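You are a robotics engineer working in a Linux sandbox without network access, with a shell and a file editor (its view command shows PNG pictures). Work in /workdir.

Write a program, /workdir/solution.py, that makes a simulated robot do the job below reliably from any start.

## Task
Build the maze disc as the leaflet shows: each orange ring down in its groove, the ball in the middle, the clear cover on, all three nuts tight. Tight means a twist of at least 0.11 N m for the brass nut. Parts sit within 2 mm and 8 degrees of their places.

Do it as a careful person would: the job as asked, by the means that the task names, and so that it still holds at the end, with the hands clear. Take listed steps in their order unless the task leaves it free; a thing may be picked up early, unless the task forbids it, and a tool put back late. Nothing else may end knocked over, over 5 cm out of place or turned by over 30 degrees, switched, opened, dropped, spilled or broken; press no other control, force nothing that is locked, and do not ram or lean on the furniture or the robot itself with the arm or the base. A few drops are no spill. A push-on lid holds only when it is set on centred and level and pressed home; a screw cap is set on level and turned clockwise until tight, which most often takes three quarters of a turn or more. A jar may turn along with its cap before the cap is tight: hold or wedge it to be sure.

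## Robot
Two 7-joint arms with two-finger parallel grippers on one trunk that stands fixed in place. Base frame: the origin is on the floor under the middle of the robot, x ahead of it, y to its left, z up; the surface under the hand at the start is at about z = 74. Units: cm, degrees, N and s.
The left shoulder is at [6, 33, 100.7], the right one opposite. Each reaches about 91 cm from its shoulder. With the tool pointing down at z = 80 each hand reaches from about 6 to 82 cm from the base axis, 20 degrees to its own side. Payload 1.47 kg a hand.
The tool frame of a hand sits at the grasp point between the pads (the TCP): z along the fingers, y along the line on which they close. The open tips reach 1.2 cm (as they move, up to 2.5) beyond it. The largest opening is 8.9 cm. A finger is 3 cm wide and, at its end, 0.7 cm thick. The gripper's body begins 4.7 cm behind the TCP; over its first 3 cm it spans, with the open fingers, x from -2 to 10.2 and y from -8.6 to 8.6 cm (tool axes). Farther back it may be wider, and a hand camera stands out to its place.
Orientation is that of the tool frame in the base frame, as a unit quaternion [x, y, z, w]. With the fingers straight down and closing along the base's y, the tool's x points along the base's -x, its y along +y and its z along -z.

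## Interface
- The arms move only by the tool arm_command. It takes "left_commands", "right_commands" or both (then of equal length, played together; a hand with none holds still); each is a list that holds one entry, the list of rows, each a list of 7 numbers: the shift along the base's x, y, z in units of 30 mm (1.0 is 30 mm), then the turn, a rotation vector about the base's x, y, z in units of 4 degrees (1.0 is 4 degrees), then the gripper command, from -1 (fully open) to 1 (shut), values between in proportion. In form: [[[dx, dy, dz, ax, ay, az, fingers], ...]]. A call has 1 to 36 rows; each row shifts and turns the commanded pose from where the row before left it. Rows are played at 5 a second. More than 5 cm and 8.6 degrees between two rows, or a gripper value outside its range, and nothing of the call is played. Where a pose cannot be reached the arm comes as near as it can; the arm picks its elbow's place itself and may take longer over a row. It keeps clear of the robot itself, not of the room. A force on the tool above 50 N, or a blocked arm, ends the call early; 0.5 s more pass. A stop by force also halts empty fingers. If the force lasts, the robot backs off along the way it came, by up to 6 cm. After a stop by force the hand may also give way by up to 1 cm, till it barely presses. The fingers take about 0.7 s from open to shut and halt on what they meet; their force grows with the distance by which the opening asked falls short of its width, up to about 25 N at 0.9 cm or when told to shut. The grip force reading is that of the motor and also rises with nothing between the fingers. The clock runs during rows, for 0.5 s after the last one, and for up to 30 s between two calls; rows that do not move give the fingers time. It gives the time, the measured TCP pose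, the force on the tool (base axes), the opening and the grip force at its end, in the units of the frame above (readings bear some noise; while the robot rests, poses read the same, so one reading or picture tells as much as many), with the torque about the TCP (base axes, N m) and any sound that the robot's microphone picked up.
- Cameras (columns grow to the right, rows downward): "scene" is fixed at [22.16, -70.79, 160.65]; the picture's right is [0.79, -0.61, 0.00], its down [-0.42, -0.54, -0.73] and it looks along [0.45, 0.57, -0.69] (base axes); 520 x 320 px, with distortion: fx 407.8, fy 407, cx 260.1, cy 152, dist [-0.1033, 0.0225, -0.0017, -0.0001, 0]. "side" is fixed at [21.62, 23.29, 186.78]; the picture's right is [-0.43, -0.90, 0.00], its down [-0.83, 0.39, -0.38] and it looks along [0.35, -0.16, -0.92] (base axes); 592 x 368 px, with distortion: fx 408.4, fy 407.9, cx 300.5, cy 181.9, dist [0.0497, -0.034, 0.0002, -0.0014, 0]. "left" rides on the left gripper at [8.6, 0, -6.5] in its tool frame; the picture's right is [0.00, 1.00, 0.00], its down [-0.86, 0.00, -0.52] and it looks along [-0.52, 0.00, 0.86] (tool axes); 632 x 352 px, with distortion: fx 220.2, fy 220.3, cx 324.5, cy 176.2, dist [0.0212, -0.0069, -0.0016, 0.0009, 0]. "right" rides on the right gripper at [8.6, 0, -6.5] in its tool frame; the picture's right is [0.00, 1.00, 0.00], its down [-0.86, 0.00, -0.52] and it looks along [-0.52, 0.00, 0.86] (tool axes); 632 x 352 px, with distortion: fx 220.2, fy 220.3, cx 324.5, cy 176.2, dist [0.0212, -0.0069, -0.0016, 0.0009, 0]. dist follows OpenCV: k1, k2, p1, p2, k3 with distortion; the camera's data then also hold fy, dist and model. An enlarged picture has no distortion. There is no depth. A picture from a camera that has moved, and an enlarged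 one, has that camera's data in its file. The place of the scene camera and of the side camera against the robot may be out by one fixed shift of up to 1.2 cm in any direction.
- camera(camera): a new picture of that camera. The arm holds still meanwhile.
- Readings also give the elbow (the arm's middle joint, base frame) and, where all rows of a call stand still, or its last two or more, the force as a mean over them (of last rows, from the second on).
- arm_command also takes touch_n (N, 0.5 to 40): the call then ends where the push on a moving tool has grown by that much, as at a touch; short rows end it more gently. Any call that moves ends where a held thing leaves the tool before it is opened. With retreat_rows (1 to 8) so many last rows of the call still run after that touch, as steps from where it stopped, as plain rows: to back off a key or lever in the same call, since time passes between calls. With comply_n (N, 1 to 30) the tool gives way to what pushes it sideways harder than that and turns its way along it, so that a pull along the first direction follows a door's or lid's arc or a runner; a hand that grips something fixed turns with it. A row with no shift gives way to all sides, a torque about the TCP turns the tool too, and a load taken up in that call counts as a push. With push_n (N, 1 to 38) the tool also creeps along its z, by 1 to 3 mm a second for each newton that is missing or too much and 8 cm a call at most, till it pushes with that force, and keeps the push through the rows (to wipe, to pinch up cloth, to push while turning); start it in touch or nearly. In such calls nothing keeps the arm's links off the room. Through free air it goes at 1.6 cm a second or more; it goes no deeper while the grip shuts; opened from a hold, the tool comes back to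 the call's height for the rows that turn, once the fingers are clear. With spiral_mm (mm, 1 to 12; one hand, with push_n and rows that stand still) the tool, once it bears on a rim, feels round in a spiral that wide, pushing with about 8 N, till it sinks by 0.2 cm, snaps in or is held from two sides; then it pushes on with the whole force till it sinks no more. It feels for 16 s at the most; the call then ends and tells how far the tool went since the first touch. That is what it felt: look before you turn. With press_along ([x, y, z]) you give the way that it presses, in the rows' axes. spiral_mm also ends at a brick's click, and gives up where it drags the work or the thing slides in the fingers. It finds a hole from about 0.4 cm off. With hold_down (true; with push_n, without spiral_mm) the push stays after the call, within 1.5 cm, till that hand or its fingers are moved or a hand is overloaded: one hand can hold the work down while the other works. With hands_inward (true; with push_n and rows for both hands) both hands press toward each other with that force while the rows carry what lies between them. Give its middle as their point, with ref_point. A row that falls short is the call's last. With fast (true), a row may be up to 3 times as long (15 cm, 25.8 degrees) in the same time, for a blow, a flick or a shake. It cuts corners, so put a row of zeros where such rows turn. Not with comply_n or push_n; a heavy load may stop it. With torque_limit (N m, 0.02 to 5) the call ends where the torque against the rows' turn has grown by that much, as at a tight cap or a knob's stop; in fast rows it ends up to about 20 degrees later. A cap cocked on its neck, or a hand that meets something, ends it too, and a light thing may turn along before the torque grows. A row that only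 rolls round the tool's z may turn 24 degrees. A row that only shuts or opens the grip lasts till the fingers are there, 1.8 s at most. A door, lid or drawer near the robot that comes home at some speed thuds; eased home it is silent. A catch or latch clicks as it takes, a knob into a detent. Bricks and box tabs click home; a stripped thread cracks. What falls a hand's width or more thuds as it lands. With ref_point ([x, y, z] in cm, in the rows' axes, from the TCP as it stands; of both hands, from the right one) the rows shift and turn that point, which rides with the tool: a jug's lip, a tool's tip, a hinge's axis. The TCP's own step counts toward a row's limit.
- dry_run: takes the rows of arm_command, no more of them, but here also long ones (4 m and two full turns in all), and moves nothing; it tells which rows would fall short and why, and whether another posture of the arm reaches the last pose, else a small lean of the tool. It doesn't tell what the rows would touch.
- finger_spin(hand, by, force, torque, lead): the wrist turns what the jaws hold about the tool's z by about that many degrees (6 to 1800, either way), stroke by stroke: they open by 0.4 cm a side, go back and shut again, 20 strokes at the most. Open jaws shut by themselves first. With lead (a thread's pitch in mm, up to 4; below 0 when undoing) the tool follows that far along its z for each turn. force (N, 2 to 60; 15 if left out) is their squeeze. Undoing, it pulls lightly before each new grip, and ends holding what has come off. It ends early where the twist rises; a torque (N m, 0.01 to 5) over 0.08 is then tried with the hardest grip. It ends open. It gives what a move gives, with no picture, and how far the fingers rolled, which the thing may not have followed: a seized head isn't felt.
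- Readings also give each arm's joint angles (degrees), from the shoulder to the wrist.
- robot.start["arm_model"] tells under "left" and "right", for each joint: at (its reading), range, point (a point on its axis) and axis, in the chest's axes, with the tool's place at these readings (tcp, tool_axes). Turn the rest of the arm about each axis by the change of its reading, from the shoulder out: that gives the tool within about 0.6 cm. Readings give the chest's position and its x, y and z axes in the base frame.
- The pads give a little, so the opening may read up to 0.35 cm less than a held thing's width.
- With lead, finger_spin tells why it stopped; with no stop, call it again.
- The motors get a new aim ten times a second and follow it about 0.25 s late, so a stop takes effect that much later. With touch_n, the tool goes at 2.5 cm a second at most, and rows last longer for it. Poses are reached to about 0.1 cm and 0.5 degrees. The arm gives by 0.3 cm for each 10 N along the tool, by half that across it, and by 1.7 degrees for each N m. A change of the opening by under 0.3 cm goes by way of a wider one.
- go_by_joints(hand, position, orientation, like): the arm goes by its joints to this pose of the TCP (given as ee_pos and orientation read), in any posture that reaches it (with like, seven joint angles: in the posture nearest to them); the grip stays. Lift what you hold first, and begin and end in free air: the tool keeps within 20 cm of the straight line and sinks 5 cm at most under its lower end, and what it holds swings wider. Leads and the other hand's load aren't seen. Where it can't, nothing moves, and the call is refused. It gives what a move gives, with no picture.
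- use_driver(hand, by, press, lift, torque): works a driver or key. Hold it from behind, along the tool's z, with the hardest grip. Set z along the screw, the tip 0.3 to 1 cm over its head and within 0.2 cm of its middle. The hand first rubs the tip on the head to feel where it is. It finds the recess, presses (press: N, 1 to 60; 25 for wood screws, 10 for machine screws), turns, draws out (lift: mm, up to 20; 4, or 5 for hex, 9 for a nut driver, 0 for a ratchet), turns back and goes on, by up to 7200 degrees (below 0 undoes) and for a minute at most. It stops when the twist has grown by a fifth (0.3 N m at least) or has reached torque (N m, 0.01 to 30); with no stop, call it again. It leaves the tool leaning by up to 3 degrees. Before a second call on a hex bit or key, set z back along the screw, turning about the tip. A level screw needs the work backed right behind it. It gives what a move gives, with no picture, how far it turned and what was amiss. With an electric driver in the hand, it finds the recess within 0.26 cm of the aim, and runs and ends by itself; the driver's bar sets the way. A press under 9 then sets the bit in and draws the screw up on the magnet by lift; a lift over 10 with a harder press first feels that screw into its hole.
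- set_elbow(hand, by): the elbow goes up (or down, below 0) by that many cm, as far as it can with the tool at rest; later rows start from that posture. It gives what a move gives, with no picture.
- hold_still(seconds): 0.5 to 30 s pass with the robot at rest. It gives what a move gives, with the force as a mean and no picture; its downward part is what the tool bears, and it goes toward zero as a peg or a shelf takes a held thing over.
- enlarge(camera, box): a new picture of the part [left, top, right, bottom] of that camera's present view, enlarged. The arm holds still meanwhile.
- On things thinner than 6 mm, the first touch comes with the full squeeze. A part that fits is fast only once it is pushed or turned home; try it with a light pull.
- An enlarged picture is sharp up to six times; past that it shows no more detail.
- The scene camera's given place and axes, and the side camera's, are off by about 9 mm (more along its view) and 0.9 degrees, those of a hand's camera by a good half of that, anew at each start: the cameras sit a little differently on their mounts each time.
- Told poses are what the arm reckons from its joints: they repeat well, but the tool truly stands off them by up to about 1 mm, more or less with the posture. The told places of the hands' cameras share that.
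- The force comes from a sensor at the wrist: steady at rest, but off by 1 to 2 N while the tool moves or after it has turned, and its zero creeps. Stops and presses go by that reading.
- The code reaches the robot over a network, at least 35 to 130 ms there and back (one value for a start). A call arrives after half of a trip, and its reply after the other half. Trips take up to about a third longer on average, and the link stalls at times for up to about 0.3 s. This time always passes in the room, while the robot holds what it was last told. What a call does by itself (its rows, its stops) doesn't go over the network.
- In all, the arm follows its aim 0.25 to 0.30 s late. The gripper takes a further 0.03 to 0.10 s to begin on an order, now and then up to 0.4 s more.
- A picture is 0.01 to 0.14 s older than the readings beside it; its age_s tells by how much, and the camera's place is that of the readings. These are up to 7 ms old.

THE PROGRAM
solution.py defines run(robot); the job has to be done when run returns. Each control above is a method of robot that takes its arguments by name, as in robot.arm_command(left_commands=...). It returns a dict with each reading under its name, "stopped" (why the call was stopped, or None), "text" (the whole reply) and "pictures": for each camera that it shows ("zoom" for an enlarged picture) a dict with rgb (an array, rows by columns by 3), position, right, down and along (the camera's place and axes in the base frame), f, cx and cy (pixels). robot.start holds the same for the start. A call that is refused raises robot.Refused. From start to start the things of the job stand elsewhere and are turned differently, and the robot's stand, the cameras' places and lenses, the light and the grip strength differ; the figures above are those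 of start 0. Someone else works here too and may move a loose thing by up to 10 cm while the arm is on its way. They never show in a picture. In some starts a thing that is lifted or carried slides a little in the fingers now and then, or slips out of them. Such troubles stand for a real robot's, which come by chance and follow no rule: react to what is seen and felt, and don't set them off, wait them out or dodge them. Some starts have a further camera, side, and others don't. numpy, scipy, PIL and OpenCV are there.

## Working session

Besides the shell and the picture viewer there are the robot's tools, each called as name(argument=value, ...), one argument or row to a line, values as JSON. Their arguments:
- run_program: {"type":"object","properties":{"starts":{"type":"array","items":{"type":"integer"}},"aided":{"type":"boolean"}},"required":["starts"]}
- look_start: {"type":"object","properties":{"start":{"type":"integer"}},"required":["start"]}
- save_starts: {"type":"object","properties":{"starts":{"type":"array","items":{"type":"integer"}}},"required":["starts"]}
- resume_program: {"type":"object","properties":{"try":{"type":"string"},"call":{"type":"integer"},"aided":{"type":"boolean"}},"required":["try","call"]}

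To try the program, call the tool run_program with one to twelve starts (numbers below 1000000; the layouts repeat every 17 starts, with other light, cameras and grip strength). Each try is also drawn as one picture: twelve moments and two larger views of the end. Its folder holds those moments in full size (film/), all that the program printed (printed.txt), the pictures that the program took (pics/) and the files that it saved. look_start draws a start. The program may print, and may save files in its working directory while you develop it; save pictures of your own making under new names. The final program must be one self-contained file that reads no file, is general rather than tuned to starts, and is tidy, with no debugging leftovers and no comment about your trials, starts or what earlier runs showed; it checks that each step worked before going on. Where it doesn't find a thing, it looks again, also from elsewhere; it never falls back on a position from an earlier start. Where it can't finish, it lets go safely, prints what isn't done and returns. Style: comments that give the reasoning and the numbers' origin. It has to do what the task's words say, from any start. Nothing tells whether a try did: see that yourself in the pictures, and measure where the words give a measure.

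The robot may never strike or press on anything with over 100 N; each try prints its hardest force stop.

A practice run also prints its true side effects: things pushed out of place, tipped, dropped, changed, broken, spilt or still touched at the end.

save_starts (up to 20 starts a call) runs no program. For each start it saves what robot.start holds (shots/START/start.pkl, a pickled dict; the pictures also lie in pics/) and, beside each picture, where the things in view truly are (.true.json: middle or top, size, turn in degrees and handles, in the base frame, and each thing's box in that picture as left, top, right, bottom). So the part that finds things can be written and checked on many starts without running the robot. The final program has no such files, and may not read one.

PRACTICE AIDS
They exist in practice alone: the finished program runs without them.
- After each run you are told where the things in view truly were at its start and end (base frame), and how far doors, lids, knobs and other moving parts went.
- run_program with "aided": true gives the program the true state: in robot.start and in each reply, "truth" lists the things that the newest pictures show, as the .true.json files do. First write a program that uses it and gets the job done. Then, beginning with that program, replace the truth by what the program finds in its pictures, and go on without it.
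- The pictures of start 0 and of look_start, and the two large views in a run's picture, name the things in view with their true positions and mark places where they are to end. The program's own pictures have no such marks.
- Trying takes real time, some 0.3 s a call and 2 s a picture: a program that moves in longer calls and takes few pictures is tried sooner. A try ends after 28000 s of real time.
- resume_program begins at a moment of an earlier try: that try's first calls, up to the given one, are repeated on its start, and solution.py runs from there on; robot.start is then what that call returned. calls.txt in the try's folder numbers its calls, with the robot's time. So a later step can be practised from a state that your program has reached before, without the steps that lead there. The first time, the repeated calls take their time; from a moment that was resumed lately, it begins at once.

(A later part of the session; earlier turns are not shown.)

```bash
cd /workdir && cat src/35_parts.py src/40_arm.py
```

```text
def specks(view, grid, step, allowed, lonely):
    """Places where something small lies (a nut, the ball or neither), with that share of bare table around it."""
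    rough, width = view.sample(view.roughness(), grid + BALL_RADIUS * UP, 0.0), 0.7 / step
    xx, xy, yy = (width ** 2 * ndimage.gaussian_filter(rough, width, order=order) for order in ((2, 0), (1, 1), (0, 2)))
    # The lesser curvature: it is 0 along an edge, 0.012 on a faint ball and 0.07 on a nut.
    spot = -(xx + yy) / 2 - np.hypot((xx - yy) / 2, xy)
    seen, near = view.shows(grid, 3) & ~view.hides(grid), band(1.9, 2.6, step)
    bare = blur(view.sample(view.bare(), grid, 0.0) * seen, near) / (blur(seen, near) + 1e-3)
    found = [index for index in peaks(spot * (seen & allowed), 0.008, 3 / step, 60) if bare[index] >= lonely]
    return [Pose.level(grid[index]) for index in sorted(found, key=lambda index: -bare[index])[:12]]


class Ball(Part):
    name, extent, height = "ball", BALL_RADIUS, 2 * BALL_RADIUS
    # Where it is let go: the fingertips, 0.25 cm over its foot, just clear the smallest ring.
    seats = [Pose.level((RIM_HEIGHT - 0.05) * UP, yaw) for yaw in range(0, 360, 30)]
    leeway = (0.12, 180.0)
    solids = [(0, 0, 0, BALL_RADIUS, height)]

    def grips(self, lean):
        return [grip_at(BALL_RADIUS * UP, 0.35, yaw, lean, 2.6, 2 * BALL_RADIUS) for yaw in range(0, 360, 15)]

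    def sight(self, view, near, within):
        """The ball's middle, shifted across the line of sight to where its outline is, and how well that shows."""
        facing, step = view.facing(near(BALL_RADIUS * UP)), 0.02 + within / 200
        flat = level_grid((0, 0), within + 1, step, 0.0)
        return best_of(circle_score(view, facing(flat), step, BALL_RADIUS), facing(flat), apart(flat, (0, 0)) < within)

    def glint(self, view, middle):
        """How far its brightest small spot outshines what is around: over 100 on polished steel, under 50 on plastic."""
        flat = level_grid((0, 0), 1.0, 0.04, 0.0)
        light = cv2.GaussianBlur(view.sample(view.brightness(), view.facing(middle)(flat), 0.0), (0, 0), 1)
        spots = cv2.morphologyEx(light, cv2.MORPH_TOPHAT, cv2.getStructuringElement(cv2.MORPH_ELLIPSE, (15, 15)))
        return spots[apart(flat, (0, 0)) < 0.45].max()

    def measure(self, view, near):
        middle, share = self.sight(view, near, 2.0)
        middle = view.on_plane(view.project(middle), near.p[2] + BALL_RADIUS)[0]
        print("      ball share", share, self.glint(view, middle))  #D
        return Pose(middle - BALL_RADIUS * UP, near.R) if share > 0.55 and self.glint(view, middle) > 80 else None

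    def measure_aloft(self, view, near):
        """The pads hide its sides, so less of its outline shows. How far off it is doesn't show at all."""
        middle, share = self.sight(view, near, 0.8)
        print("      ball aloft share", share)  #D
        return near.shifted(middle - near(BALL_RADIUS * UP)) if share > 0.25 else None

    def shows_at(self, view, pose):
        seen = self.measure_aloft(view, pose)
        print("    shows at", seen and (seen.p - pose.p) * 10)  #D
        return seen is not None and np.linalg.norm(seen.p - pose.p) < 0.07


class Nut(Part):
    extent, height = NUT_RADIUS, NUT_HEIGHT
    solids = [(0, 0, 0, NUT_RADIUS, NUT_HEIGHT)]
    leeway = (0.15, 3.0)      # the wrist has to roll about the nut's own axis

    def __init__(self, name, angle):
        self.name, self.stud = name, STUD_RADIUS * radial(angle) + STUD_TOP * UP
        foot = STUD_RADIUS * radial(angle) + (RIM_HEIGHT + COVER_THICKNESS) * UP
        self.seats = [Pose.level(foot, yaw) for yaw in range(0, 360, 30)]

    def grips(self, lean):
        return [grip_at(1.0 * UP, 0.5, yaw, lean, 3.2, 2 * NUT_RADIUS) for yaw in range(0, 360, 15)]

    def edges(self, view, pose, reach):
        """The bore and the rim of the flat top, which may be lighter or darker than what is behind."""
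        points, out = (np.vstack(part) for part in zip(arc(NUT_BORE, NUT_HEIGHT), arc(NUT_FACE, NUT_HEIGHT, spacing=0.1)))
        uv, normals = across(view, pose, points, np.cross(UP, out))
        return find_edges(view, view.rgb, pose, points, uv, normals, reach, least=4.0)

    def sight(self, view, near, within):
        """near, shifted in the plane of its top to where face and bore match best, and how well."""
        step = 0.025
        flat = level_grid((0, 0), within + 1.2, step, 0.0)
        grid = near(flat + NUT_HEIGHT * UP)
        score = np.minimum(circle_score(view, grid, step, NUT_BORE), circle_score(view, grid, step, NUT_FACE) + 0.2)
        shift, share = best_of(score, flat, apart(flat, (0, 0)) < within)
        return near.shifted(near.R @ shift), share

    def measure(self, view, near):
        pose, share = self.sight(view, Pose.level(near.p, near.yaw), 2.0)
        print("      nut share", share)  #D
        return fit_pose(self.edges, [view], pose, ON_TABLE * NO_YAW, (0.06,))[0] if share > 0.68 else None

    def measure_aloft(self, view, near):
        """Its pose at any height and tilt, which the size and shape of its top tell, or None."""
        pose, share = fit_pose(self.edges, [view], self.sight(view, near, 1.0)[0], FREE * NO_YAW, (0.2, 0.12, 0.06, 0.04))
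        print("      nut aloft share", share)  #D
        return pose if share > 0.7 else None


class Cover(Part):
    """The clear cover. Once its faint holes have been found, its x runs through one of them."""
    name, extent, height = "cover", COVER_RADII[1], KNOB_TOP
    seats = [Pose.level(RIM_HEIGHT * UP, angle) for angle in STUD_ANGLES]
    solids = [(0, 0, 0, extent, COVER_THICKNESS), (0, 0, 0, KNOB_RADIUS, KNOB_TOP)]

    def grips(self, lean):
        return [grip_at(1.2 * UP, 0.55, yaw, lean, 4.2, 2 * KNOB_RADIUS, ground=COVER_THICKNESS)
                for yaw in range(0, 360, 15)]

    def edges(self, view, pose, reach):
        """Both sides of the opaque edge, which is bluer than the table and than the clear middle."""
        eye = pose.inverse()(view.pose.p)
        inner, outer = (arc(radius, COVER_THICKNESS, spacing=0.4) for radius in COVER_RADII)
        # Where the camera is beyond the edge, its outline is the lower corner.
        outer[0][outer[1] @ eye > COVER_RADII[1], 2] = 0.0
        points, bluer = np.vstack([inner[0], outer[0]]), np.vstack([inner[1], -outer[1]])
        uv, normals = across(view, pose, points, np.cross(UP, bluer))
        normals *= np.sign(((view.project(pose(points + 0.01 * bluer)) - uv) * normals).sum(axis=1))[:, None]
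        return find_edges(view, 300 * view.tint(2, 0), pose, points, uv, normals, reach, least=2.0)

    def knob_score(self, view, grid, step):
        """How much darker than its surroundings a disc of the knob's size is, 0 to 1."""
        light = view.sample(view.brightness(), grid, 255.0)
        return 1 - blur(light, band(0, 0.9, step)) / (blur(light, band(2.2, 3.0, step)) + 1)

    def spot(self, view, grid, step):
        """A disc that hazes the table blue, around a dark knob. It lies about 1 cm up, on its rest."""
        haze = np.clip(view.sample(view.tint(2, 0), grid + UP, 0.0), 0, 0.05) * ~view.hides(grid + UP) / 0.05
        disc = blur(haze, band(2.5, 9.5, step)) - blur(haze, band(11, 13, step))
        knob = self.knob_score(view, grid + 2 * UP, step) * (disc > 0.3) * ~view.hides(grid + 2 * UP)
        return [Pose.level(grid[index] + UP) for index in peaks(knob * disc, 0.1, 8 / step, 2)]

    def measure(self, view, near):
        """Its pose but for the turn. It may hang off its rest, tilted by some 7 degrees."""
        grid = level_grid(near.p, 5.5, 0.1, near.p[2] + 1.1)
        knob, darkness = best_of(self.knob_score(view, grid, 0.1), grid, (apart(grid, near.p) < 2.5) & ~view.hides(grid))
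        start = Pose(knob - 1.1 * UP, near.R)
        pose, share = fit_pose(self.edges, [view], start, 1.5 * FREE * NO_YAW, (1.2, 0.8, 0.4, 0.2, 0.1))
        print("      cover", darkness, share, pose.p, pose.tilt)  #D
        return pose if darkness > 0.2 and share > 0.5 else None

    def measure_aloft(self, view, near):
        pose, share = fit_pose(self.edges, [view], near, FREE * NO_YAW, (1.2, 0.6, 0.3, 0.15, 0.1))
        print("      cover aloft share", share)  #D
        return pose if share > 0.6 else None

    def hole_scores(self, view, pose, angles):
        """How well a hole's upper and lower edge match at each of these angles, 0 to 1."""
        step, middle = 0.03, (angles[0] + angles[-1]) / 2
        stretch = pose @ Pose.level(STUD_RADIUS * radial(middle), middle)
        places = stretch.inverse()(pose(STUD_RADIUS * radial(angles)))[:, :2]
        half = np.round((abs(places).max(axis=0) + 0.7) / step)
        score = sum(circle_score(view, stretch(level_grid((0, 0), half * step, step, z)), step, HOLE_RADIUS)
                    for z in (0.0, COVER_THICKNESS)) / 2
        # The pose may be off by half a millimetre toward the middle or away from it.
        score = ndimage.maximum_filter1d(score, 5, axis=0)
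        return pick(score, (places / step + half)[:, ::-1])

    def gauge(self, arm, held, rings):
        """The turn is found too. To each side of the fingers the camera sees a third of the rim, and so one hole."""
        held = super().gauge(arm, held, rings)
        if held is None:
            return None
        lens = bearing(held.inverse()(CAMERA_AT))
        turns = np.arange(0.0, 120.0, 0.1)
        total = np.zeros(len(turns))
        for first in round(lens) + np.array([30, 70, 110, -70, -110, -150]):
            angles = first + np.arange(0.0, 40.0, 0.1)
            view = arm.look_at(*[around(place, 0.9) for place in (arm.pose @ held)(STUD_RADIUS * radial(angles[::21]))])
            # Grain and reflections alone score up to about 0.2.
            total[np.round(angles * 10).astype(int) % len(turns)] += np.maximum(self.hole_scores(view, view.tool @ held, angles) - 0.2, 0)
        total = ndimage.gaussian_filter1d(total, 3, mode="wrap")
        best = turns[total.argmax()]
        print("      holes", best, total.max(), total[abs(wrap(turns - best, 120)) > 3].max())  #D
        sure = total.max() > 0.15 + 1.5 * total[abs(wrap(turns - best, 120)) > 3].max()
        return held @ Pose.level((0, 0, 0), best) if sure else None


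def find_stud(view, place):
    """Where a stud's flat end shows within 3 mm of place, or None."""
    grid = level_grid(place, 0.6, 0.015, place[2])
    tip, share = best_of(circle_score(view, grid, 0.015, STUD_TIP), grid, apart(grid, place) < 0.3)
    print("      stud", (tip - place) * 10, share)  #D
    return tip if share > 0.55 else None


# --------------------------------------------------------------------------------- arms
class Link:
    """The connection to the robot; it keeps the newest readings."""

    def __init__(self, robot):
        self.robot, self.readings = robot, robot.start

    def call(self, control, **arguments):
        try:
            reply = getattr(self.robot, control)(**arguments)
        except self.robot.Refused as refusal:
            raise Trouble(f"{control} was refused: {refusal}") from refusal
        if "left_ee_pos" in reply:
            self.readings = reply
        return reply


class Arm:
    """One arm with its gripper and camera.

    Every move counts from the measured pose, so repeating it takes out the servo's error.
    """

    def __init__(self, link, side):
        self.link, self.side = link, side
        self.sign = 1 if side == "left" else -1
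        start = link.robot.start
        self.shoulder = (np.array(start["chest position"])
                         + np.array(start["arm_model"][side]["point"][0]) @ np.array(start["chest axes"]))
        self.lens = View(start["pictures"][side])
        self.mount = np.zeros(6)
        self.fingers = -1.0       # the gripper command
        self.load = None

    def reading(self, name):
        return self.link.readings[f"{self.side}_{name}"]

    @property
    def pose(self):
        return Pose(np.array(self.reading("ee_pos")),
                    Rotation.from_quat(self.reading("orientation")).as_matrix())

    @property
    def opening(self):
        return self.reading("finger_gap")

    # ---- what it can reach
    def slack(self, pose):
        """How many cm the arm could stretch beyond this pose."""
        axis = pose.R[:, 2]
        out = pose.p - WRIST_BACK * axis - self.shoulder
        aside = out - (out @ axis) * axis
        return ARM_STRETCH - np.linalg.norm(out - WRIST_ASIDE * aside / np.linalg.norm(aside))

    def yaw_for(self, point, winding):
        return bearing(point - self.shoulder) + self.sign * winding

    def winding(self, pose):
        """The wrist's roll, 0 to 360, from the camera facing the shoulder. Its stops lie at both ends."""
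        return self.sign * (bearing(-upright(pose.R)[:, 0]) - bearing(pose.p - self.shoulder)) % 360

    def wound(self):
        """The present winding. Near the stops only the last joint tells which end it is at."""
        last_joint = self.reading("joint angles")[6] + 180
        return last_joint + wrap(self.winding(self.pose) - last_joint)

    def facing(self, point, distance, winding, lean=0.0):
        """The tool pose that puts point on the camera's axis, that far from the lens."""
        pose = Pose.tool(point, self.yaw_for(point, winding), lean)
        return pose.shifted(-pose.R @ (CAMERA_AT + distance * CAMERA_AXES[:, 2]))

    # ---- moving
    def path(self, start, wound, target, step):
        """Poses from start to target, step cm and 8 degrees apart at most (a row allows 8.6).

        The wrist rolls the way that stays off its stops. The line bends around the shoulder,
        where the arm would have to fold so far that its elbow swings over.
        """
        leans = [turn_vector(upright(pose.R).T @ pose.R) for pose in (start, target)]
        roll, length = self.winding(target) - wound, np.linalg.norm(target.p - start.p)
        nearest = min(48, apart(start.p, self.shoulder), apart(target.p, self.shoulder))
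        degrees = abs(roll) + np.linalg.norm(leans[1] - leans[0]) + 1.2 * np.degrees(length / nearest)
        count, poses = int(np.ceil(max(length / step, degrees / 8, 1))), []
        for share in np.arange(1, count + 1) / count:
            p = start.p + share * (target.p - start.p)
            p = p + max(nearest - apart(p, self.shoulder), 0) * radial(bearing(p - self.shoulder))
            down = Pose.tool(p, self.yaw_for(p, wound + share * roll))
            poses.append(Pose(p, down.R @ turn(leans[0] + share * (leans[1] - leans[0]))))
        return poses

    def play(self, steps, **options):
        """Play steps of six numbers, in cm and degrees. Returns why they ended early, or None."""
        rows = [[*map(float, np.divide(step, [3, 3, 3, 4, 4, 4])), self.fingers] for step in steps]
        for first in range(0, len(rows), 36):
            reply = self.link.call("arm_command", **{f"{self.side}_commands": [rows[first:first + 36]]}, **options)
            why = reply["stopped"] or next((f"{key}: {reply[key]}" for key in reply if "out of reach" in key), None)
            if why:
                return why
        return None

    def go(self, *targets, step=3.0):
        """Move through the targets. The arm follows 0.3 s late, so it rests for two rows at each."""
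        poses, wound = [self.pose], self.wound()
        for target in targets:
            if target is targets[-1] or np.linalg.norm(poses[-1].error_to(target)) > 0.3:
                poses += self.path(poses[-1], wound, target, step) + [target] * 2
                wound = self.winding(target)
        why = self.play([before.error_to(after) for before, after in zip(poses, poses[1:-1])])
        if why or np.linalg.norm(self.pose.p - targets[-1].p) > 1.0:
            raise Trouble(f"the {self.side} hand did not get to its aim ({why})")

    def settle(self, target):
        """Go to target as exactly as the arm can: it scatters by about 0.5 mm and 0.3 degrees."""
        errors = []  #D
        for _ in range(4):
            self.go(target, step=1.0)
            error = self.pose.error_to(target)
            errors.append(f"{10*np.linalg.norm(error[:3]):.2f}/{np.linalg.norm(error[3:]):.2f}")  #D
            if np.linalg.norm(error[:3]) < 0.05 and np.linalg.norm(error[3:]) < 0.3:
                break
        print("      settle", *errors)  #D

    def advance(self, depth, newtons, step=0.2):
        """Creep along the fingers by depth, or till something pushes back. True if something did."""
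        count = int(np.ceil(depth / step))
        why = self.play([[*depth / count * self.pose.R[:, 2], 0, 0, 0]] * count, touch_n=newtons)
        if why and "as much as was asked" not in why:
            raise Trouble(f"the {self.side} hand was stopped ({why})")
        return why is not None

    def set_fingers(self, opening, wait=True):
        """Without waiting, they move during the next rows."""
        self.fingers = float(np.clip(1 - 2 * opening / FULL_OPENING, -1, 1))
        if wait:
            self.play(np.zeros((3, 6)))

    def raise_elbow(self):
        """Bring the elbow back over the line from shoulder to hand, where all joints have room."""
        pose = self.pose
        like = [-self.sign * bearing(pose.p - self.shoulder), 20, 0, 100, 0, 70, self.wound() - 180]
        with contextlib.suppress(Trouble):      # refused: the arm can go on as it is
            self.link.call("go_by_joints", hand=self.side, position=pose.p.tolist(),
                           orientation=self.reading("orientation"), like=[float(angle) for angle in like])

    # ---- seeing
    def look(self):
        picture = self.link.call("camera", camera=self.side)["pictures"][self.side]
        return View(picture, self.mount, self.opening)

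    def look_at(self, *points):
        """A picture enlarged (six times at most: more shows no more) to just hold these points."""
        self.lens.told = self.pose @ Pose(CAMERA_AT, CAMERA_AXES)
        self.lens.set_mount(self.mount)
        size = np.array([self.lens.width, self.lens.height])
        uv = np.clip(self.lens.project(np.vstack(points)), 0, size)
        share = max(((uv.max(axis=0) - uv.min(axis=0)) / size).max(), 1 / 6)
        if share > 0.9:
            return self.look()
        half = share * size / 2
        middle = np.clip((uv.max(axis=0) + uv.min(axis=0)) / 2, half, size - half)
        box = [int(round(side)) for side in (*middle - half, *middle + half)]
        picture = self.link.call("enlarge", camera=self.side, box=box)["pictures"]["zoom"]
        return View(picture, self.mount, self.opening)
```

```bash
cd /workdir && cat src/50_dish.py src/60_bench.py src/70_hands.py
```

```text
# ------------------------------------------------------------------- the dish, calibration
def spot_dish(view, floor):
    """The middle of the best green disc of the dish's size, and how well it matches (0 to 1)."""
    step = 0.4
    grid = level_grid((58, 0), (32, 60), step, floor + RIM_HEIGHT / 2)
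    green = view.sample(view.greenness() / (view.brightness() + 20), grid, 0.0) > 0.2
    score = blur(green, band(0, 9.5, step)) - blur(green, band(11.5, 14, step))
    best = np.unravel_index(score.argmax(), score.shape)
    return np.r_[grid[best][:2], floor], score[best]


def align_dish(view, near):
    """The dish's level pose in one close view, from the pattern of grooves and bridges.

    An uncalibrated camera may be nearer or farther than told, so heights are tried too.
    """
    step, light = 0.08, view.dish_light()
    pattern = sum(band(r.outer + 0.1, r.outer + 0.5, step, 8.2) + band(r.inner - 0.5, r.inner - 0.1, step, 8.2)
                  - 2 * band(r.inner, r.outer, step, 8.2) for r in RINGS)
    tries = []
    for rise in np.arange(-3.0, 3.1, 0.3):
        grid = level_grid(near, 12, step, near[2] + rise)
        score = np.where(apart(grid, near) < 4, blur(view.sample(light, grid, 100.0), pattern), -np.inf)
        tries.append((score.max(), grid[np.unravel_index(score.argmax(), score.shape)]))
    centre = max(tries, key=lambda entry: entry[0])[1]
    yaws, offsets = np.arange(0.0, 360.0, 0.5), np.linspace(-0.5, 0.5, 11)
    bridges = sum(view.sample(light, centre + ring.radius * radial(
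        yaws[:, None] + ring.bridge + ring.bridge_width * offsets), 0.0).mean(axis=1) for ring in RINGS)
    return Pose.level(centre, yaws[bridges.argmax()])


def calibrate(views, dish, dish_sigma):
    """Find a camera's mount and the dish's level pose together, from views of the empty dish.

    Rolling the wrist between the views tells the two apart. The mount's sigma is the
    robot's stated error. Returns the mount, the dish and the share of edges that fit.
    """
    sigma = np.r_[np.full(6, 0.8), dish_sigma]
    seen = [fit_pose(DISH.edges, [view], align_dish(view, dish.p), FREE, (0.3, 0.2, 0.1))[0] for view in views]
    sets = [DISH.edges(view, pose, 0.08) for view, pose in zip(views, seen)]
    start = Pose.level(dish.p, seen[0].yaw) if dish_sigma[3] > 1 else dish

    def unpack(x):
        return x[:6], start.nudged(np.r_[x[6:9], 0, 0, x[9]])

    def residuals(x):
        mount, pose = unpack(x)
        misfits = []
        for edges in sets:
            edges.view.set_mount(mount)
            # A view's errors come from the arm's posture (0.5 mm), so its points count as few.
            misfits.append(edges.misfit(pose) / 0.05 * np.sqrt(12 / max(len(edges.points), 12)))
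        return np.r_[np.concatenate(misfits), x / sigma]

    x = least_squares(residuals, np.zeros(10), loss="soft_l1", f_scale=1.0).x
    residuals(x)
    mount, pose = unpack(x)
    share = sum((abs(e.misfit(pose)) < 0.12).sum() for e in sets) / max(sum(e.sought for e in sets), 1)
    return mount, pose, share


# ---------------------------------------------------------------------------- the bench
def hand_points(opening):
    """Points on the outside of the hand, in the tool frame: fingers, links, body, camera and wrist."""
    fingers = [[x, side * (opening / 2 + y), fingertip(opening) - z] for x in np.linspace(-1.5, 1.5, 11)
               for side in (-1, 1) for y, z in ((0, 0), (0.35, 0), (0.7, 0), (1.3, 1.3), (3.6, 3.8))]
    links = [[x, side * (opening / 2 + 4.2), -4.7] for x in (-2, 2) for side in (-1, 1)]
    body = [[x, y, -7.7] for x in (-4, 0, 4) for y in (-8, -4, 0, 4, 8)]
    return np.vstack([fingers, links, body, around(CAMERA_AT, 2.5, 1.8), around(-20 * UP, 10)])


def find_leaflets(views, area):
    """Where leaflets stand on a grid of 0.25 cm: for each, the x of its foot and its least and greatest y.

    Paper is both lighter and bluer than wood, so a foot is a long, straight step in both.
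    What no view shows may be paper too.
    """
    def paper_begins(view):
        light, blue = (ndimage.uniform_filter(view.sample(image, area, 0.0), 3)
                       for image in (np.log(view.rgb[..., 2] + 20), view.tint(2, 0)))
        no_wood = view.hides(area) | (view.sample(view.orange(), area, 1.0) > 0.5)
        return (light[4:] - light[:-4] > 0.06) & (blue[4:] - blue[:-4] > 0.02) & ~(no_wood[:-4] | no_wood[1:-3] | no_wood[2:-2])

    foot = np.zeros(area.shape[:2], bool)
    for view in views:
        foot[2:-2] |= ndimage.binary_opening(paper_begins(view), np.ones((1, 32)))
    # A ring that lies before a foot hides 12 cm of it at most.
    foot |= ndimage.binary_closing(ndimage.binary_dilation(foot, np.ones((3, 1))), np.ones((1, 48)))
    boxes = [area[box] for box in ndimage.find_objects(ndimage.label(foot)[0])]
    leaflets = [(box[..., 0].min(), box[..., 1].min(), box[..., 1].max()) for box in boxes]
    if not any(high - low > 30 for _, low, high in leaflets):
        return [(area[0, 0, 0], -np.inf, np.inf)]
    nearest, seen = min(leaflets)[0], area[0, np.any([view.shows(area).all(axis=0) for view in views], axis=0), 1]
    return leaflets + [(nearest, -np.inf, seen.min()), (nearest, seen.max(), np.inf)]


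class Bench:
    """What is known of the table and of the things on it."""
    CELL = 0.5
    HALF_AREA = (32.0, 56.0)      # around the dish; beyond it are the table's edges and another kit

    def __init__(self):
        self.rings = [copy.copy(ring) for ring in RINGS]
        self.ball, self.cover = Ball(), Cover()
        self.nuts = [Nut(f"nut {number}", angle) for number, angle in enumerate(STUD_ANGLES, 1)]
        self.parts = [*self.rings, self.ball, self.cover, *self.nuts]
        self.table = TABLE_GUESS
        self.dish = self.cells = self.bare = None
        self.leaflets = []

    def set_dish(self, dish):
        self.dish, self.table = dish, dish.p[2] - FLOOR_HEIGHT
        self.cells = level_grid(dish.p, self.HALF_AREA, self.CELL, self.table)
        self.bare = np.zeros(self.cells.shape[:2], bool)
        self.note_leaflets([])

    def note_leaflets(self, views):
        """They stand somewhere in the 16 cm behind the dish's plate."""
        self.leaflets = find_leaflets(views, level_grid(self.dish.p + [20, 0, 0], (8, 70), 0.25, self.table))

    @property
    def level(self):
        """The TCP's height on its way: fingers and load, 3.5 cm lower, clear studs and knob (4.9 cm)."""
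        return self.table + 9.5

    def clear_x(self, z):
        """Up to this x a hand with its TCP at height z may roll as it likes. With the largest ring it sweeps 16 cm."""
        return min(self.leaflets, default=[np.inf])[0] + LEAFLET_RUN * (z - self.table - 4) - 16

    def over(self, hand):
        """The hand, drawn back along its fingers to the height at which it travels."""
        return hand.backed(max(self.level - hand.p[2], 0) / -hand.R[2, 2])

    def in_dish(self, point):
        return apart(point, self.dish.p) < RIM_RADII[1]

    def ground(self, point):
        """The height at which something would lie at that point."""
        if not self.in_dish(point):
            return self.table
        return self.dish.p[2] + self.cover.fitted * (RIM_HEIGHT + COVER_THICKNESS)

    def others(self, part):
        return [other for other in self.parts if other is not part and not other.missing]

    def rings_beside(self, part):
        return [(ring, ring.pose) for ring in self.others(part) if ring in self.rings]

    def gaps(self, points, part=None):
        """The distance of each point from the dish, the leaflet and all known parts but this one."""
        things = [(self.dish, DISH.solids)] + [(other.pose, other.solids) for other in self.others(part)]
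        centres = np.array([pose([x, y, top]) for pose, solids in things for x, y, _, _, top in solids])
        inner, outer = np.array([solid[2:4] for _, solids in things for solid in solids]).T
        radius = apart(points[:, None], centres)
        tubes = np.hypot(np.maximum(np.maximum(inner - radius, radius - outer), 0),
                         np.maximum(points[:, 2:] - centres[:, 2], 0))
        x, y, z = points.T
        leaflets = [np.hypot(np.maximum(np.maximum(low - y, y - high), 0),
                             np.maximum(foot + LEAFLET_RUN * (z - self.table) - x, 0) / np.hypot(1, LEAFLET_RUN))
                    for foot, low, high in self.leaflets]
        return np.min([tubes.min(axis=1), *leaflets], axis=0)

    def note_bare(self, view, centre, radius):
        seen = (apart(self.cells, centre) < radius) & view.shows(self.cells, 3) & ~view.hides(self.cells)
        self.bare[seen] = view.sample(view.bare(), self.cells, 0.0)[seen] > 0.5

    def free_places(self, part):
        """Places 2 cm apart where the part and the fingers fit on bare table, and the room to spare."""
        room = self.CELL * ndimage.distance_transform_edt(np.pad(ndimage.median_filter(self.bare, 3), 1))[1:-1, 1:-1]
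        for other in self.others(part):
            room = np.minimum(room, apart(self.cells, other.pose.p) - other.extent)
        cells, spare = self.cells[::4, ::4], room[::4, ::4] - max(part.extent + 1.5, 4.0)
        free = (spare >= 0) & (cells[..., 0] <= self.clear_x(self.level) + 3)
        return cells[free], spare[free]


# ---------------------------------------------------------------- finding and handling
@dataclass
class Load:
    part: Part
    grip: Grip
    held: Pose            # the part in the tool frame


def cheapest(options):
    """The rest of the (cost, ...) tuple with the least cost, or None if all cost infinitely much."""
    best = min(options, key=lambda option: option[0], default=(np.inf,))
    return best[1:] if np.isfinite(best[0]) else None


class Hands:
    """Both arms at the bench: how they get about, find a part, pick it up and put it down."""

    def __init__(self, robot):
        self.link, self.bench = Link(robot), Bench()
        self.arms = [Arm(self.link, side) for side in ("left", "right")]
        self.builder = None

    # ---- getting about
    def travel(self, arm, target):
        """Draw back, cross at a safe height and come down to target. The other arm makes way first."""
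        for other in self.arms:
            if other is not arm:
                self.park(other)
        self.cross(arm, target)

    def cross(self, arm, target):
        bench = self.bench
        ends = [bench.over(arm.pose), bench.over(target)]
        # Near the leaflet the hand only moves straight toward it or away from it.
        leave, arrive = (end.shifted([min(bench.clear_x(end.p[2]) - end.p[0], 0), 0, 0]) for end in ends)
        if arm.load is None and abs(arm.reading("joint angles")[2]) > 35:
            # A move by joints may sink by 5 cm.
            arm.go(ends[0], leave, leave.at_height(max(leave.p[2], bench.level + 7)))
            arm.raise_elbow()
            arm.go(arrive, ends[1], target)
        elif np.linalg.norm(ends[0].error_to(ends[1]) / [1, 1, 1, 5, 5, 5]) < 2:
            arm.go(*ends, target)
        else:
            arm.go(ends[0], leave, arrive, ends[1], target)

    def park(self, arm):
        """Out to its own side, beyond the other arm's reach, and far enough out not to fold up."""
        place = arm.shoulder + [34, 32 * arm.sign, 0]
        if apart(arm.pose.p, place) > 2:
            self.cross(arm, Pose.tool(place, arm.yaw_for(place, 30)))

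    def nearest_arm(self, point):
        return min(self.arms, key=lambda arm: apart(arm.shoulder, point))

    def strain(self, arm, hand, opening, part=None):
        """How awkward a hand pose is: a few units, or infinite if it is out of reach or blocked."""
        slack, winding = min(arm.slack(hand), arm.slack(self.bench.over(hand))), arm.winding(hand)
        # The last joint stops 5 degrees short of a full turn, and the elbow's place adds up to 17.
        if slack < 0.5 or abs(winding - 180) > 158:
            return np.inf
        gap = self.bench.gaps(hand(hand_points(opening)), part).min()
        return 3 / (slack + 0.5) + ((winding - 180) / 140) ** 4 + 0.5 / gap if gap > 0.08 else np.inf

    def look_down(self, arm, point, distance):
        """Bring the camera straight over point, or as near to that as the arm and the leaflet allow."""
        arm.set_fingers(FULL_OPENING, wait=False)
        for back in range(0, 40, 4):
            below = point + back * radial(bearing(arm.shoulder - point))
            # Fingers slanting inward suit near places, fingers slanting outward far ones.
            poses = [arm.facing(below, distance, winding, -CAMERA_SLANT) for winding in (25, 180)]
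            best = cheapest((abs(arm.slack(pose) - 15), pose) for pose in poses if arm.slack(pose) > 3
                            and self.bench.gaps(pose(hand_points(FULL_OPENING))).min() > 1.5)
            if best:
                return self.travel(arm, *best)
        raise Trouble("the camera cannot get over the table")

    # ---- finding
    def scan(self, point, distance=30.0, lonely=0.8):
        """Look at the table within 20 cm of point, and note what is bare and which missing parts are there."""
        bench, arm, step = self.bench, self.nearest_arm(point), 0.15
        self.look_down(arm, np.r_[point[:2], bench.table], distance)
        view = arm.look()
        bench.note_bare(view, point, 28)
        grid = level_grid(point, 30, step, bench.table)

        def in_tile(places):
            return (abs(places - point)[..., :2] < 20).all(-1) & (abs(places - bench.dish.p)[..., :2] < bench.HALF_AREA).all(-1)

        for part in (*bench.rings, bench.cover):
            for pose in part.spot(view, grid, step) if part.missing else []:
                if part.missing and in_tile(pose.p):
                    self.identify(arm, [part], pose)
        for pose in specks(view, grid, step, in_tile(grid) & (apart(grid, bench.dish.p) > FIXTURE_RADIUS), lonely):
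            small = [part for part in (*bench.nuts, bench.ball) if part.missing]
            if small and all(apart(pose.p, other.pose.p) > 1.5 for other in (*bench.nuts, bench.ball) if not other.missing):
                self.identify(arm, small, pose)
        return view

    def identify(self, arm, parts, near):
        """Take a close look at near, and note if one of these parts lies there. Any missing nut stands for all."""
        view = arm.look_at(parts[0].outline(near, 2.5)).without(self.bench.rings_beside(None))
        for part in {type(part): part for part in reversed(parts)}.values():
            pose = part.measure(view, near)
            print("    identify", part.name, near.p, pose and (pose.p, round(pose.yaw, 1), round(pose.tilt, 1)))  #D
            if pose and not any(other in self.bench.nuts and apart(other.pose.p, pose.p) < 1.2 for other in self.bench.others(part)):
                part.pose, part.missing = pose, False
                return

    def stations(self, xs, ys):
        return [self.bench.dish.p + [x, y, 0] for y in ys for x in xs]

    def survey(self):
        """One pass over the whole table, in tiles of 28 by 24 cm that each picture overlaps well."""
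        points = self.stations([-14], (-12, 12, 36)) + self.stations([14], (36, 12, -12, -36)) + self.stations([-14], [-36])
        self.bench.note_leaflets([self.scan(point) for point in points])

    def search(self, part):
        """Look where it last was, then all around, and then again from nearer and from in between."""
        last = (part.pose or self.bench.dish).p
        passes = [([last], 30, 0.4), (self.stations((-14, 14), (-36, -12, 12, 36)), 30, 0.6),
                  (self.stations((-24, 0, 24), (-48, -24, 0, 24, 48)), 22, 0.3)]
        for points, distance, lonely in passes:
            for point in sorted(points, key=lambda point: apart(point, last)):
                self.scan(point, distance, lonely)
                if not part.missing:
                    return
        raise Hopeless(f"the {part.name} is nowhere to be seen")

    # ---- planning
    def opening_for(self, grip, pose):
        return grip.narrow if self.bench.in_dish(pose.p) else grip.opening

    def taking_cost(self, arm, part, pose, grip):
        hand = pose @ grip.hand
        failures = sum(np.linalg.norm(hand.error_to(failed) / [2, 2, 2, 25, 25, 25]) < 1 for failed in part.failed_grips)
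        return grip.cost + 5 * failures + self.strain(arm, hand, self.opening_for(grip, pose), part)

    def seat_for(self, part, grip, hand):
        """The cost of the builder's best way to put the part in (hand is in the part's frame), and that seat."""
        seats = [self.bench.dish @ seat for seat in part.seats]
        return min(((self.strain(self.builder, seat @ hand, grip.narrow, part), seat) for seat in seats),
                   key=lambda option: option[0])

    def straight_way(self, part, pose):
        """The builder and its best grip from straight above that serves at the seat too, or None."""
        costs = [(self.taking_cost(self.builder, part, pose, grip), grip) for grip in part.grips(0)]
        return cheapest((cost + self.seat_for(part, grip, grip.hand)[0], self.builder, grip)
                        for cost, grip in costs if np.isfinite(cost))

    def any_way(self, part):
        """The best arm and grip to pick the part up at all. Leaning 40 degrees adds 15 cm of reach."""
        return cheapest((self.taking_cost(arm, part, part.pose, grip), arm, grip) for arm in self.arms
                        for lean in (0, -10, -20, -30, -40, 10, 20) for grip in part.grips(lean))

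    def resting_place(self, arm):
        """A free place for the arm's load, from which the builder can take it, or None."""
        part, grip = arm.load.part, arm.load.grip
        now = arm.pose @ arm.load.held
        places, spare = self.bench.free_places(part)
        costs = (apart(places, now.p) / 20 + 3 / (spare + 1) + abs(apart(places, self.builder.shoulder) - 56) / 6
                 + np.maximum(48 - apart(places, arm.shoulder), 0) / 3)
        poses = (Pose.level(place, now.yaw + bearing(place - arm.shoulder) - bearing(now.p - arm.shoulder) + roll)
                 for place in places[np.argsort(costs)] for roll in (0, 40, -40))
        reached = (pose for pose in poses if self.strain(arm, pose @ grip.hand, grip.opening, part) < 4)
        return next((pose for pose in itertools.islice(reached, 60) if self.straight_way(part, pose)), None)

    # ---- picking up and putting down
    def fetch(self, part):
        """End with the builder holding the part from straight above."""
        for _ in range(10):
            if part.missing:
                self.search(part)
            way = self.straight_way(part, part.pose)
            if way:
                if self.take(part, *way):
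                    return
                continue
            # It has to be moved first. Parts have left the table since it was last seen.
            shoulder = self.builder.shoulder
            self.scan(shoulder + 56 * radial(bearing(part.pose.p - shoulder)))
            way = self.any_way(part)
            if not way:
                part.missing = True
                raise Trouble(f"no hand can get at the {part.name}")
            if self.take(part, *way):
                place = self.resting_place(way[0])
                if not place:
                    raise Trouble(f"there is no free place for the {part.name}")
                self.put_down(way[0], place)
        raise Trouble(f"the {part.name} is never where it was seen")

    def take(self, part, arm, grip):
        """Pick the part up. False if the last look shows it elsewhere, which needs a new plan."""
        bench, planned = self.bench, part.pose @ grip.hand
        print(f"  take {part.name} {arm.side} at {planned.p} lean {grip.lean} winding {arm.winding(planned):.0f} slack {arm.slack(planned):.1f} t={self.link.readings['clock']}")  #D
        arm.set_fingers(self.opening_for(grip, part.pose), wait=False)
        self.travel(arm, bench.over(planned))
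        pose = part.measure(arm.look_at(part.outline(part.pose, 2.5)).without(bench.rings_beside(part)), part.pose)
        print("    look", pose and (pose.p, round(pose.yaw, 1), round(pose.tilt, 1), (pose.p - part.pose.p) * 10), np.array(arm.reading("joint angles")))  #D
        if pose is None:
            part.missing = True
            part.failed_grips += (planned,)
            return False
        part.pose, hand = pose, pose @ grip.hand
        if not bench.in_dish(pose.p):
            part.home = pose
        if np.linalg.norm(hand.error_to(planned) / [1, 1, 1, 6, 6, 6]) > 1:
            return False

        # No grip is deeper than 1.3 cm, so the fingers are still over the part when they line up.
        arm.settle(hand.backed(1.5))
        blocked = arm.advance(1.5, newtons=4, step=0.4)
        if not blocked:
            arm.settle(hand)
            before = arm.pose
            arm.set_fingers(0)
        print("    grip", blocked, arm.opening, grip.width, arm.reading("grip_force"), arm.pose.error_to(hand)[:3] * 10)  #D
        if blocked or not grip.fits(arm.opening):
            part.failed_grips += (hand,)
            arm.set_fingers(self.opening_for(grip, pose))
            raise Trouble(f"the fingers {'met something on their way to' if blocked else 'did not close on'} the {part.name}")
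        # The fingers centre the part between them.
        held = before.inverse() @ pose
        held.p[1] = grip.hand.inverse().p[1]
        arm.load = Load(part, grip, held)
        arm.go(bench.over(arm.pose), step=1.5)
        return True

    def put_down(self, arm, pose):
        print("  put down", arm.load.part.name, pose.p, round(pose.yaw))  #D
        self.travel(arm, (pose @ arm.load.held.inverse()).backed(2.0))
        arm.advance(2.6, newtons=3)
        part = arm.load.part
        self.let_go(arm, arm.load.grip.opening)
        part.pose = part.home = pose

    def let_go(self, arm, opening):
        """Open and draw back. A hand that pressed springs aside as it opens, so it lines up again first."""
        arm.load.part.pose, rest = arm.pose @ arm.load.held, arm.pose
        arm.load = None
        arm.set_fingers(opening)
        arm.settle(rest.backed(0.1))
        arm.go(self.bench.over(arm.pose), step=1.0)

    def recover(self):
        """After a trouble, end with both hands empty and raised."""
        for arm in self.arms:
            if arm.load and not arm.load.grip.fits(arm.opening):
                part, fell_from = arm.load.part, (arm.pose @ arm.load.held).p
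                part.pose, part.missing = Pose.level([*fell_from[:2], self.bench.ground(fell_from)]), True
                arm.load = None
            arm.go(self.bench.over(arm.pose), step=1.0)
            if arm.load:
                part = arm.load.part
                taken = any(apart(other.pose.p, part.home.p) < other.extent + part.extent for other in self.bench.others(part))
                self.put_down(arm, (taken and self.resting_place(arm)) or part.home)
```

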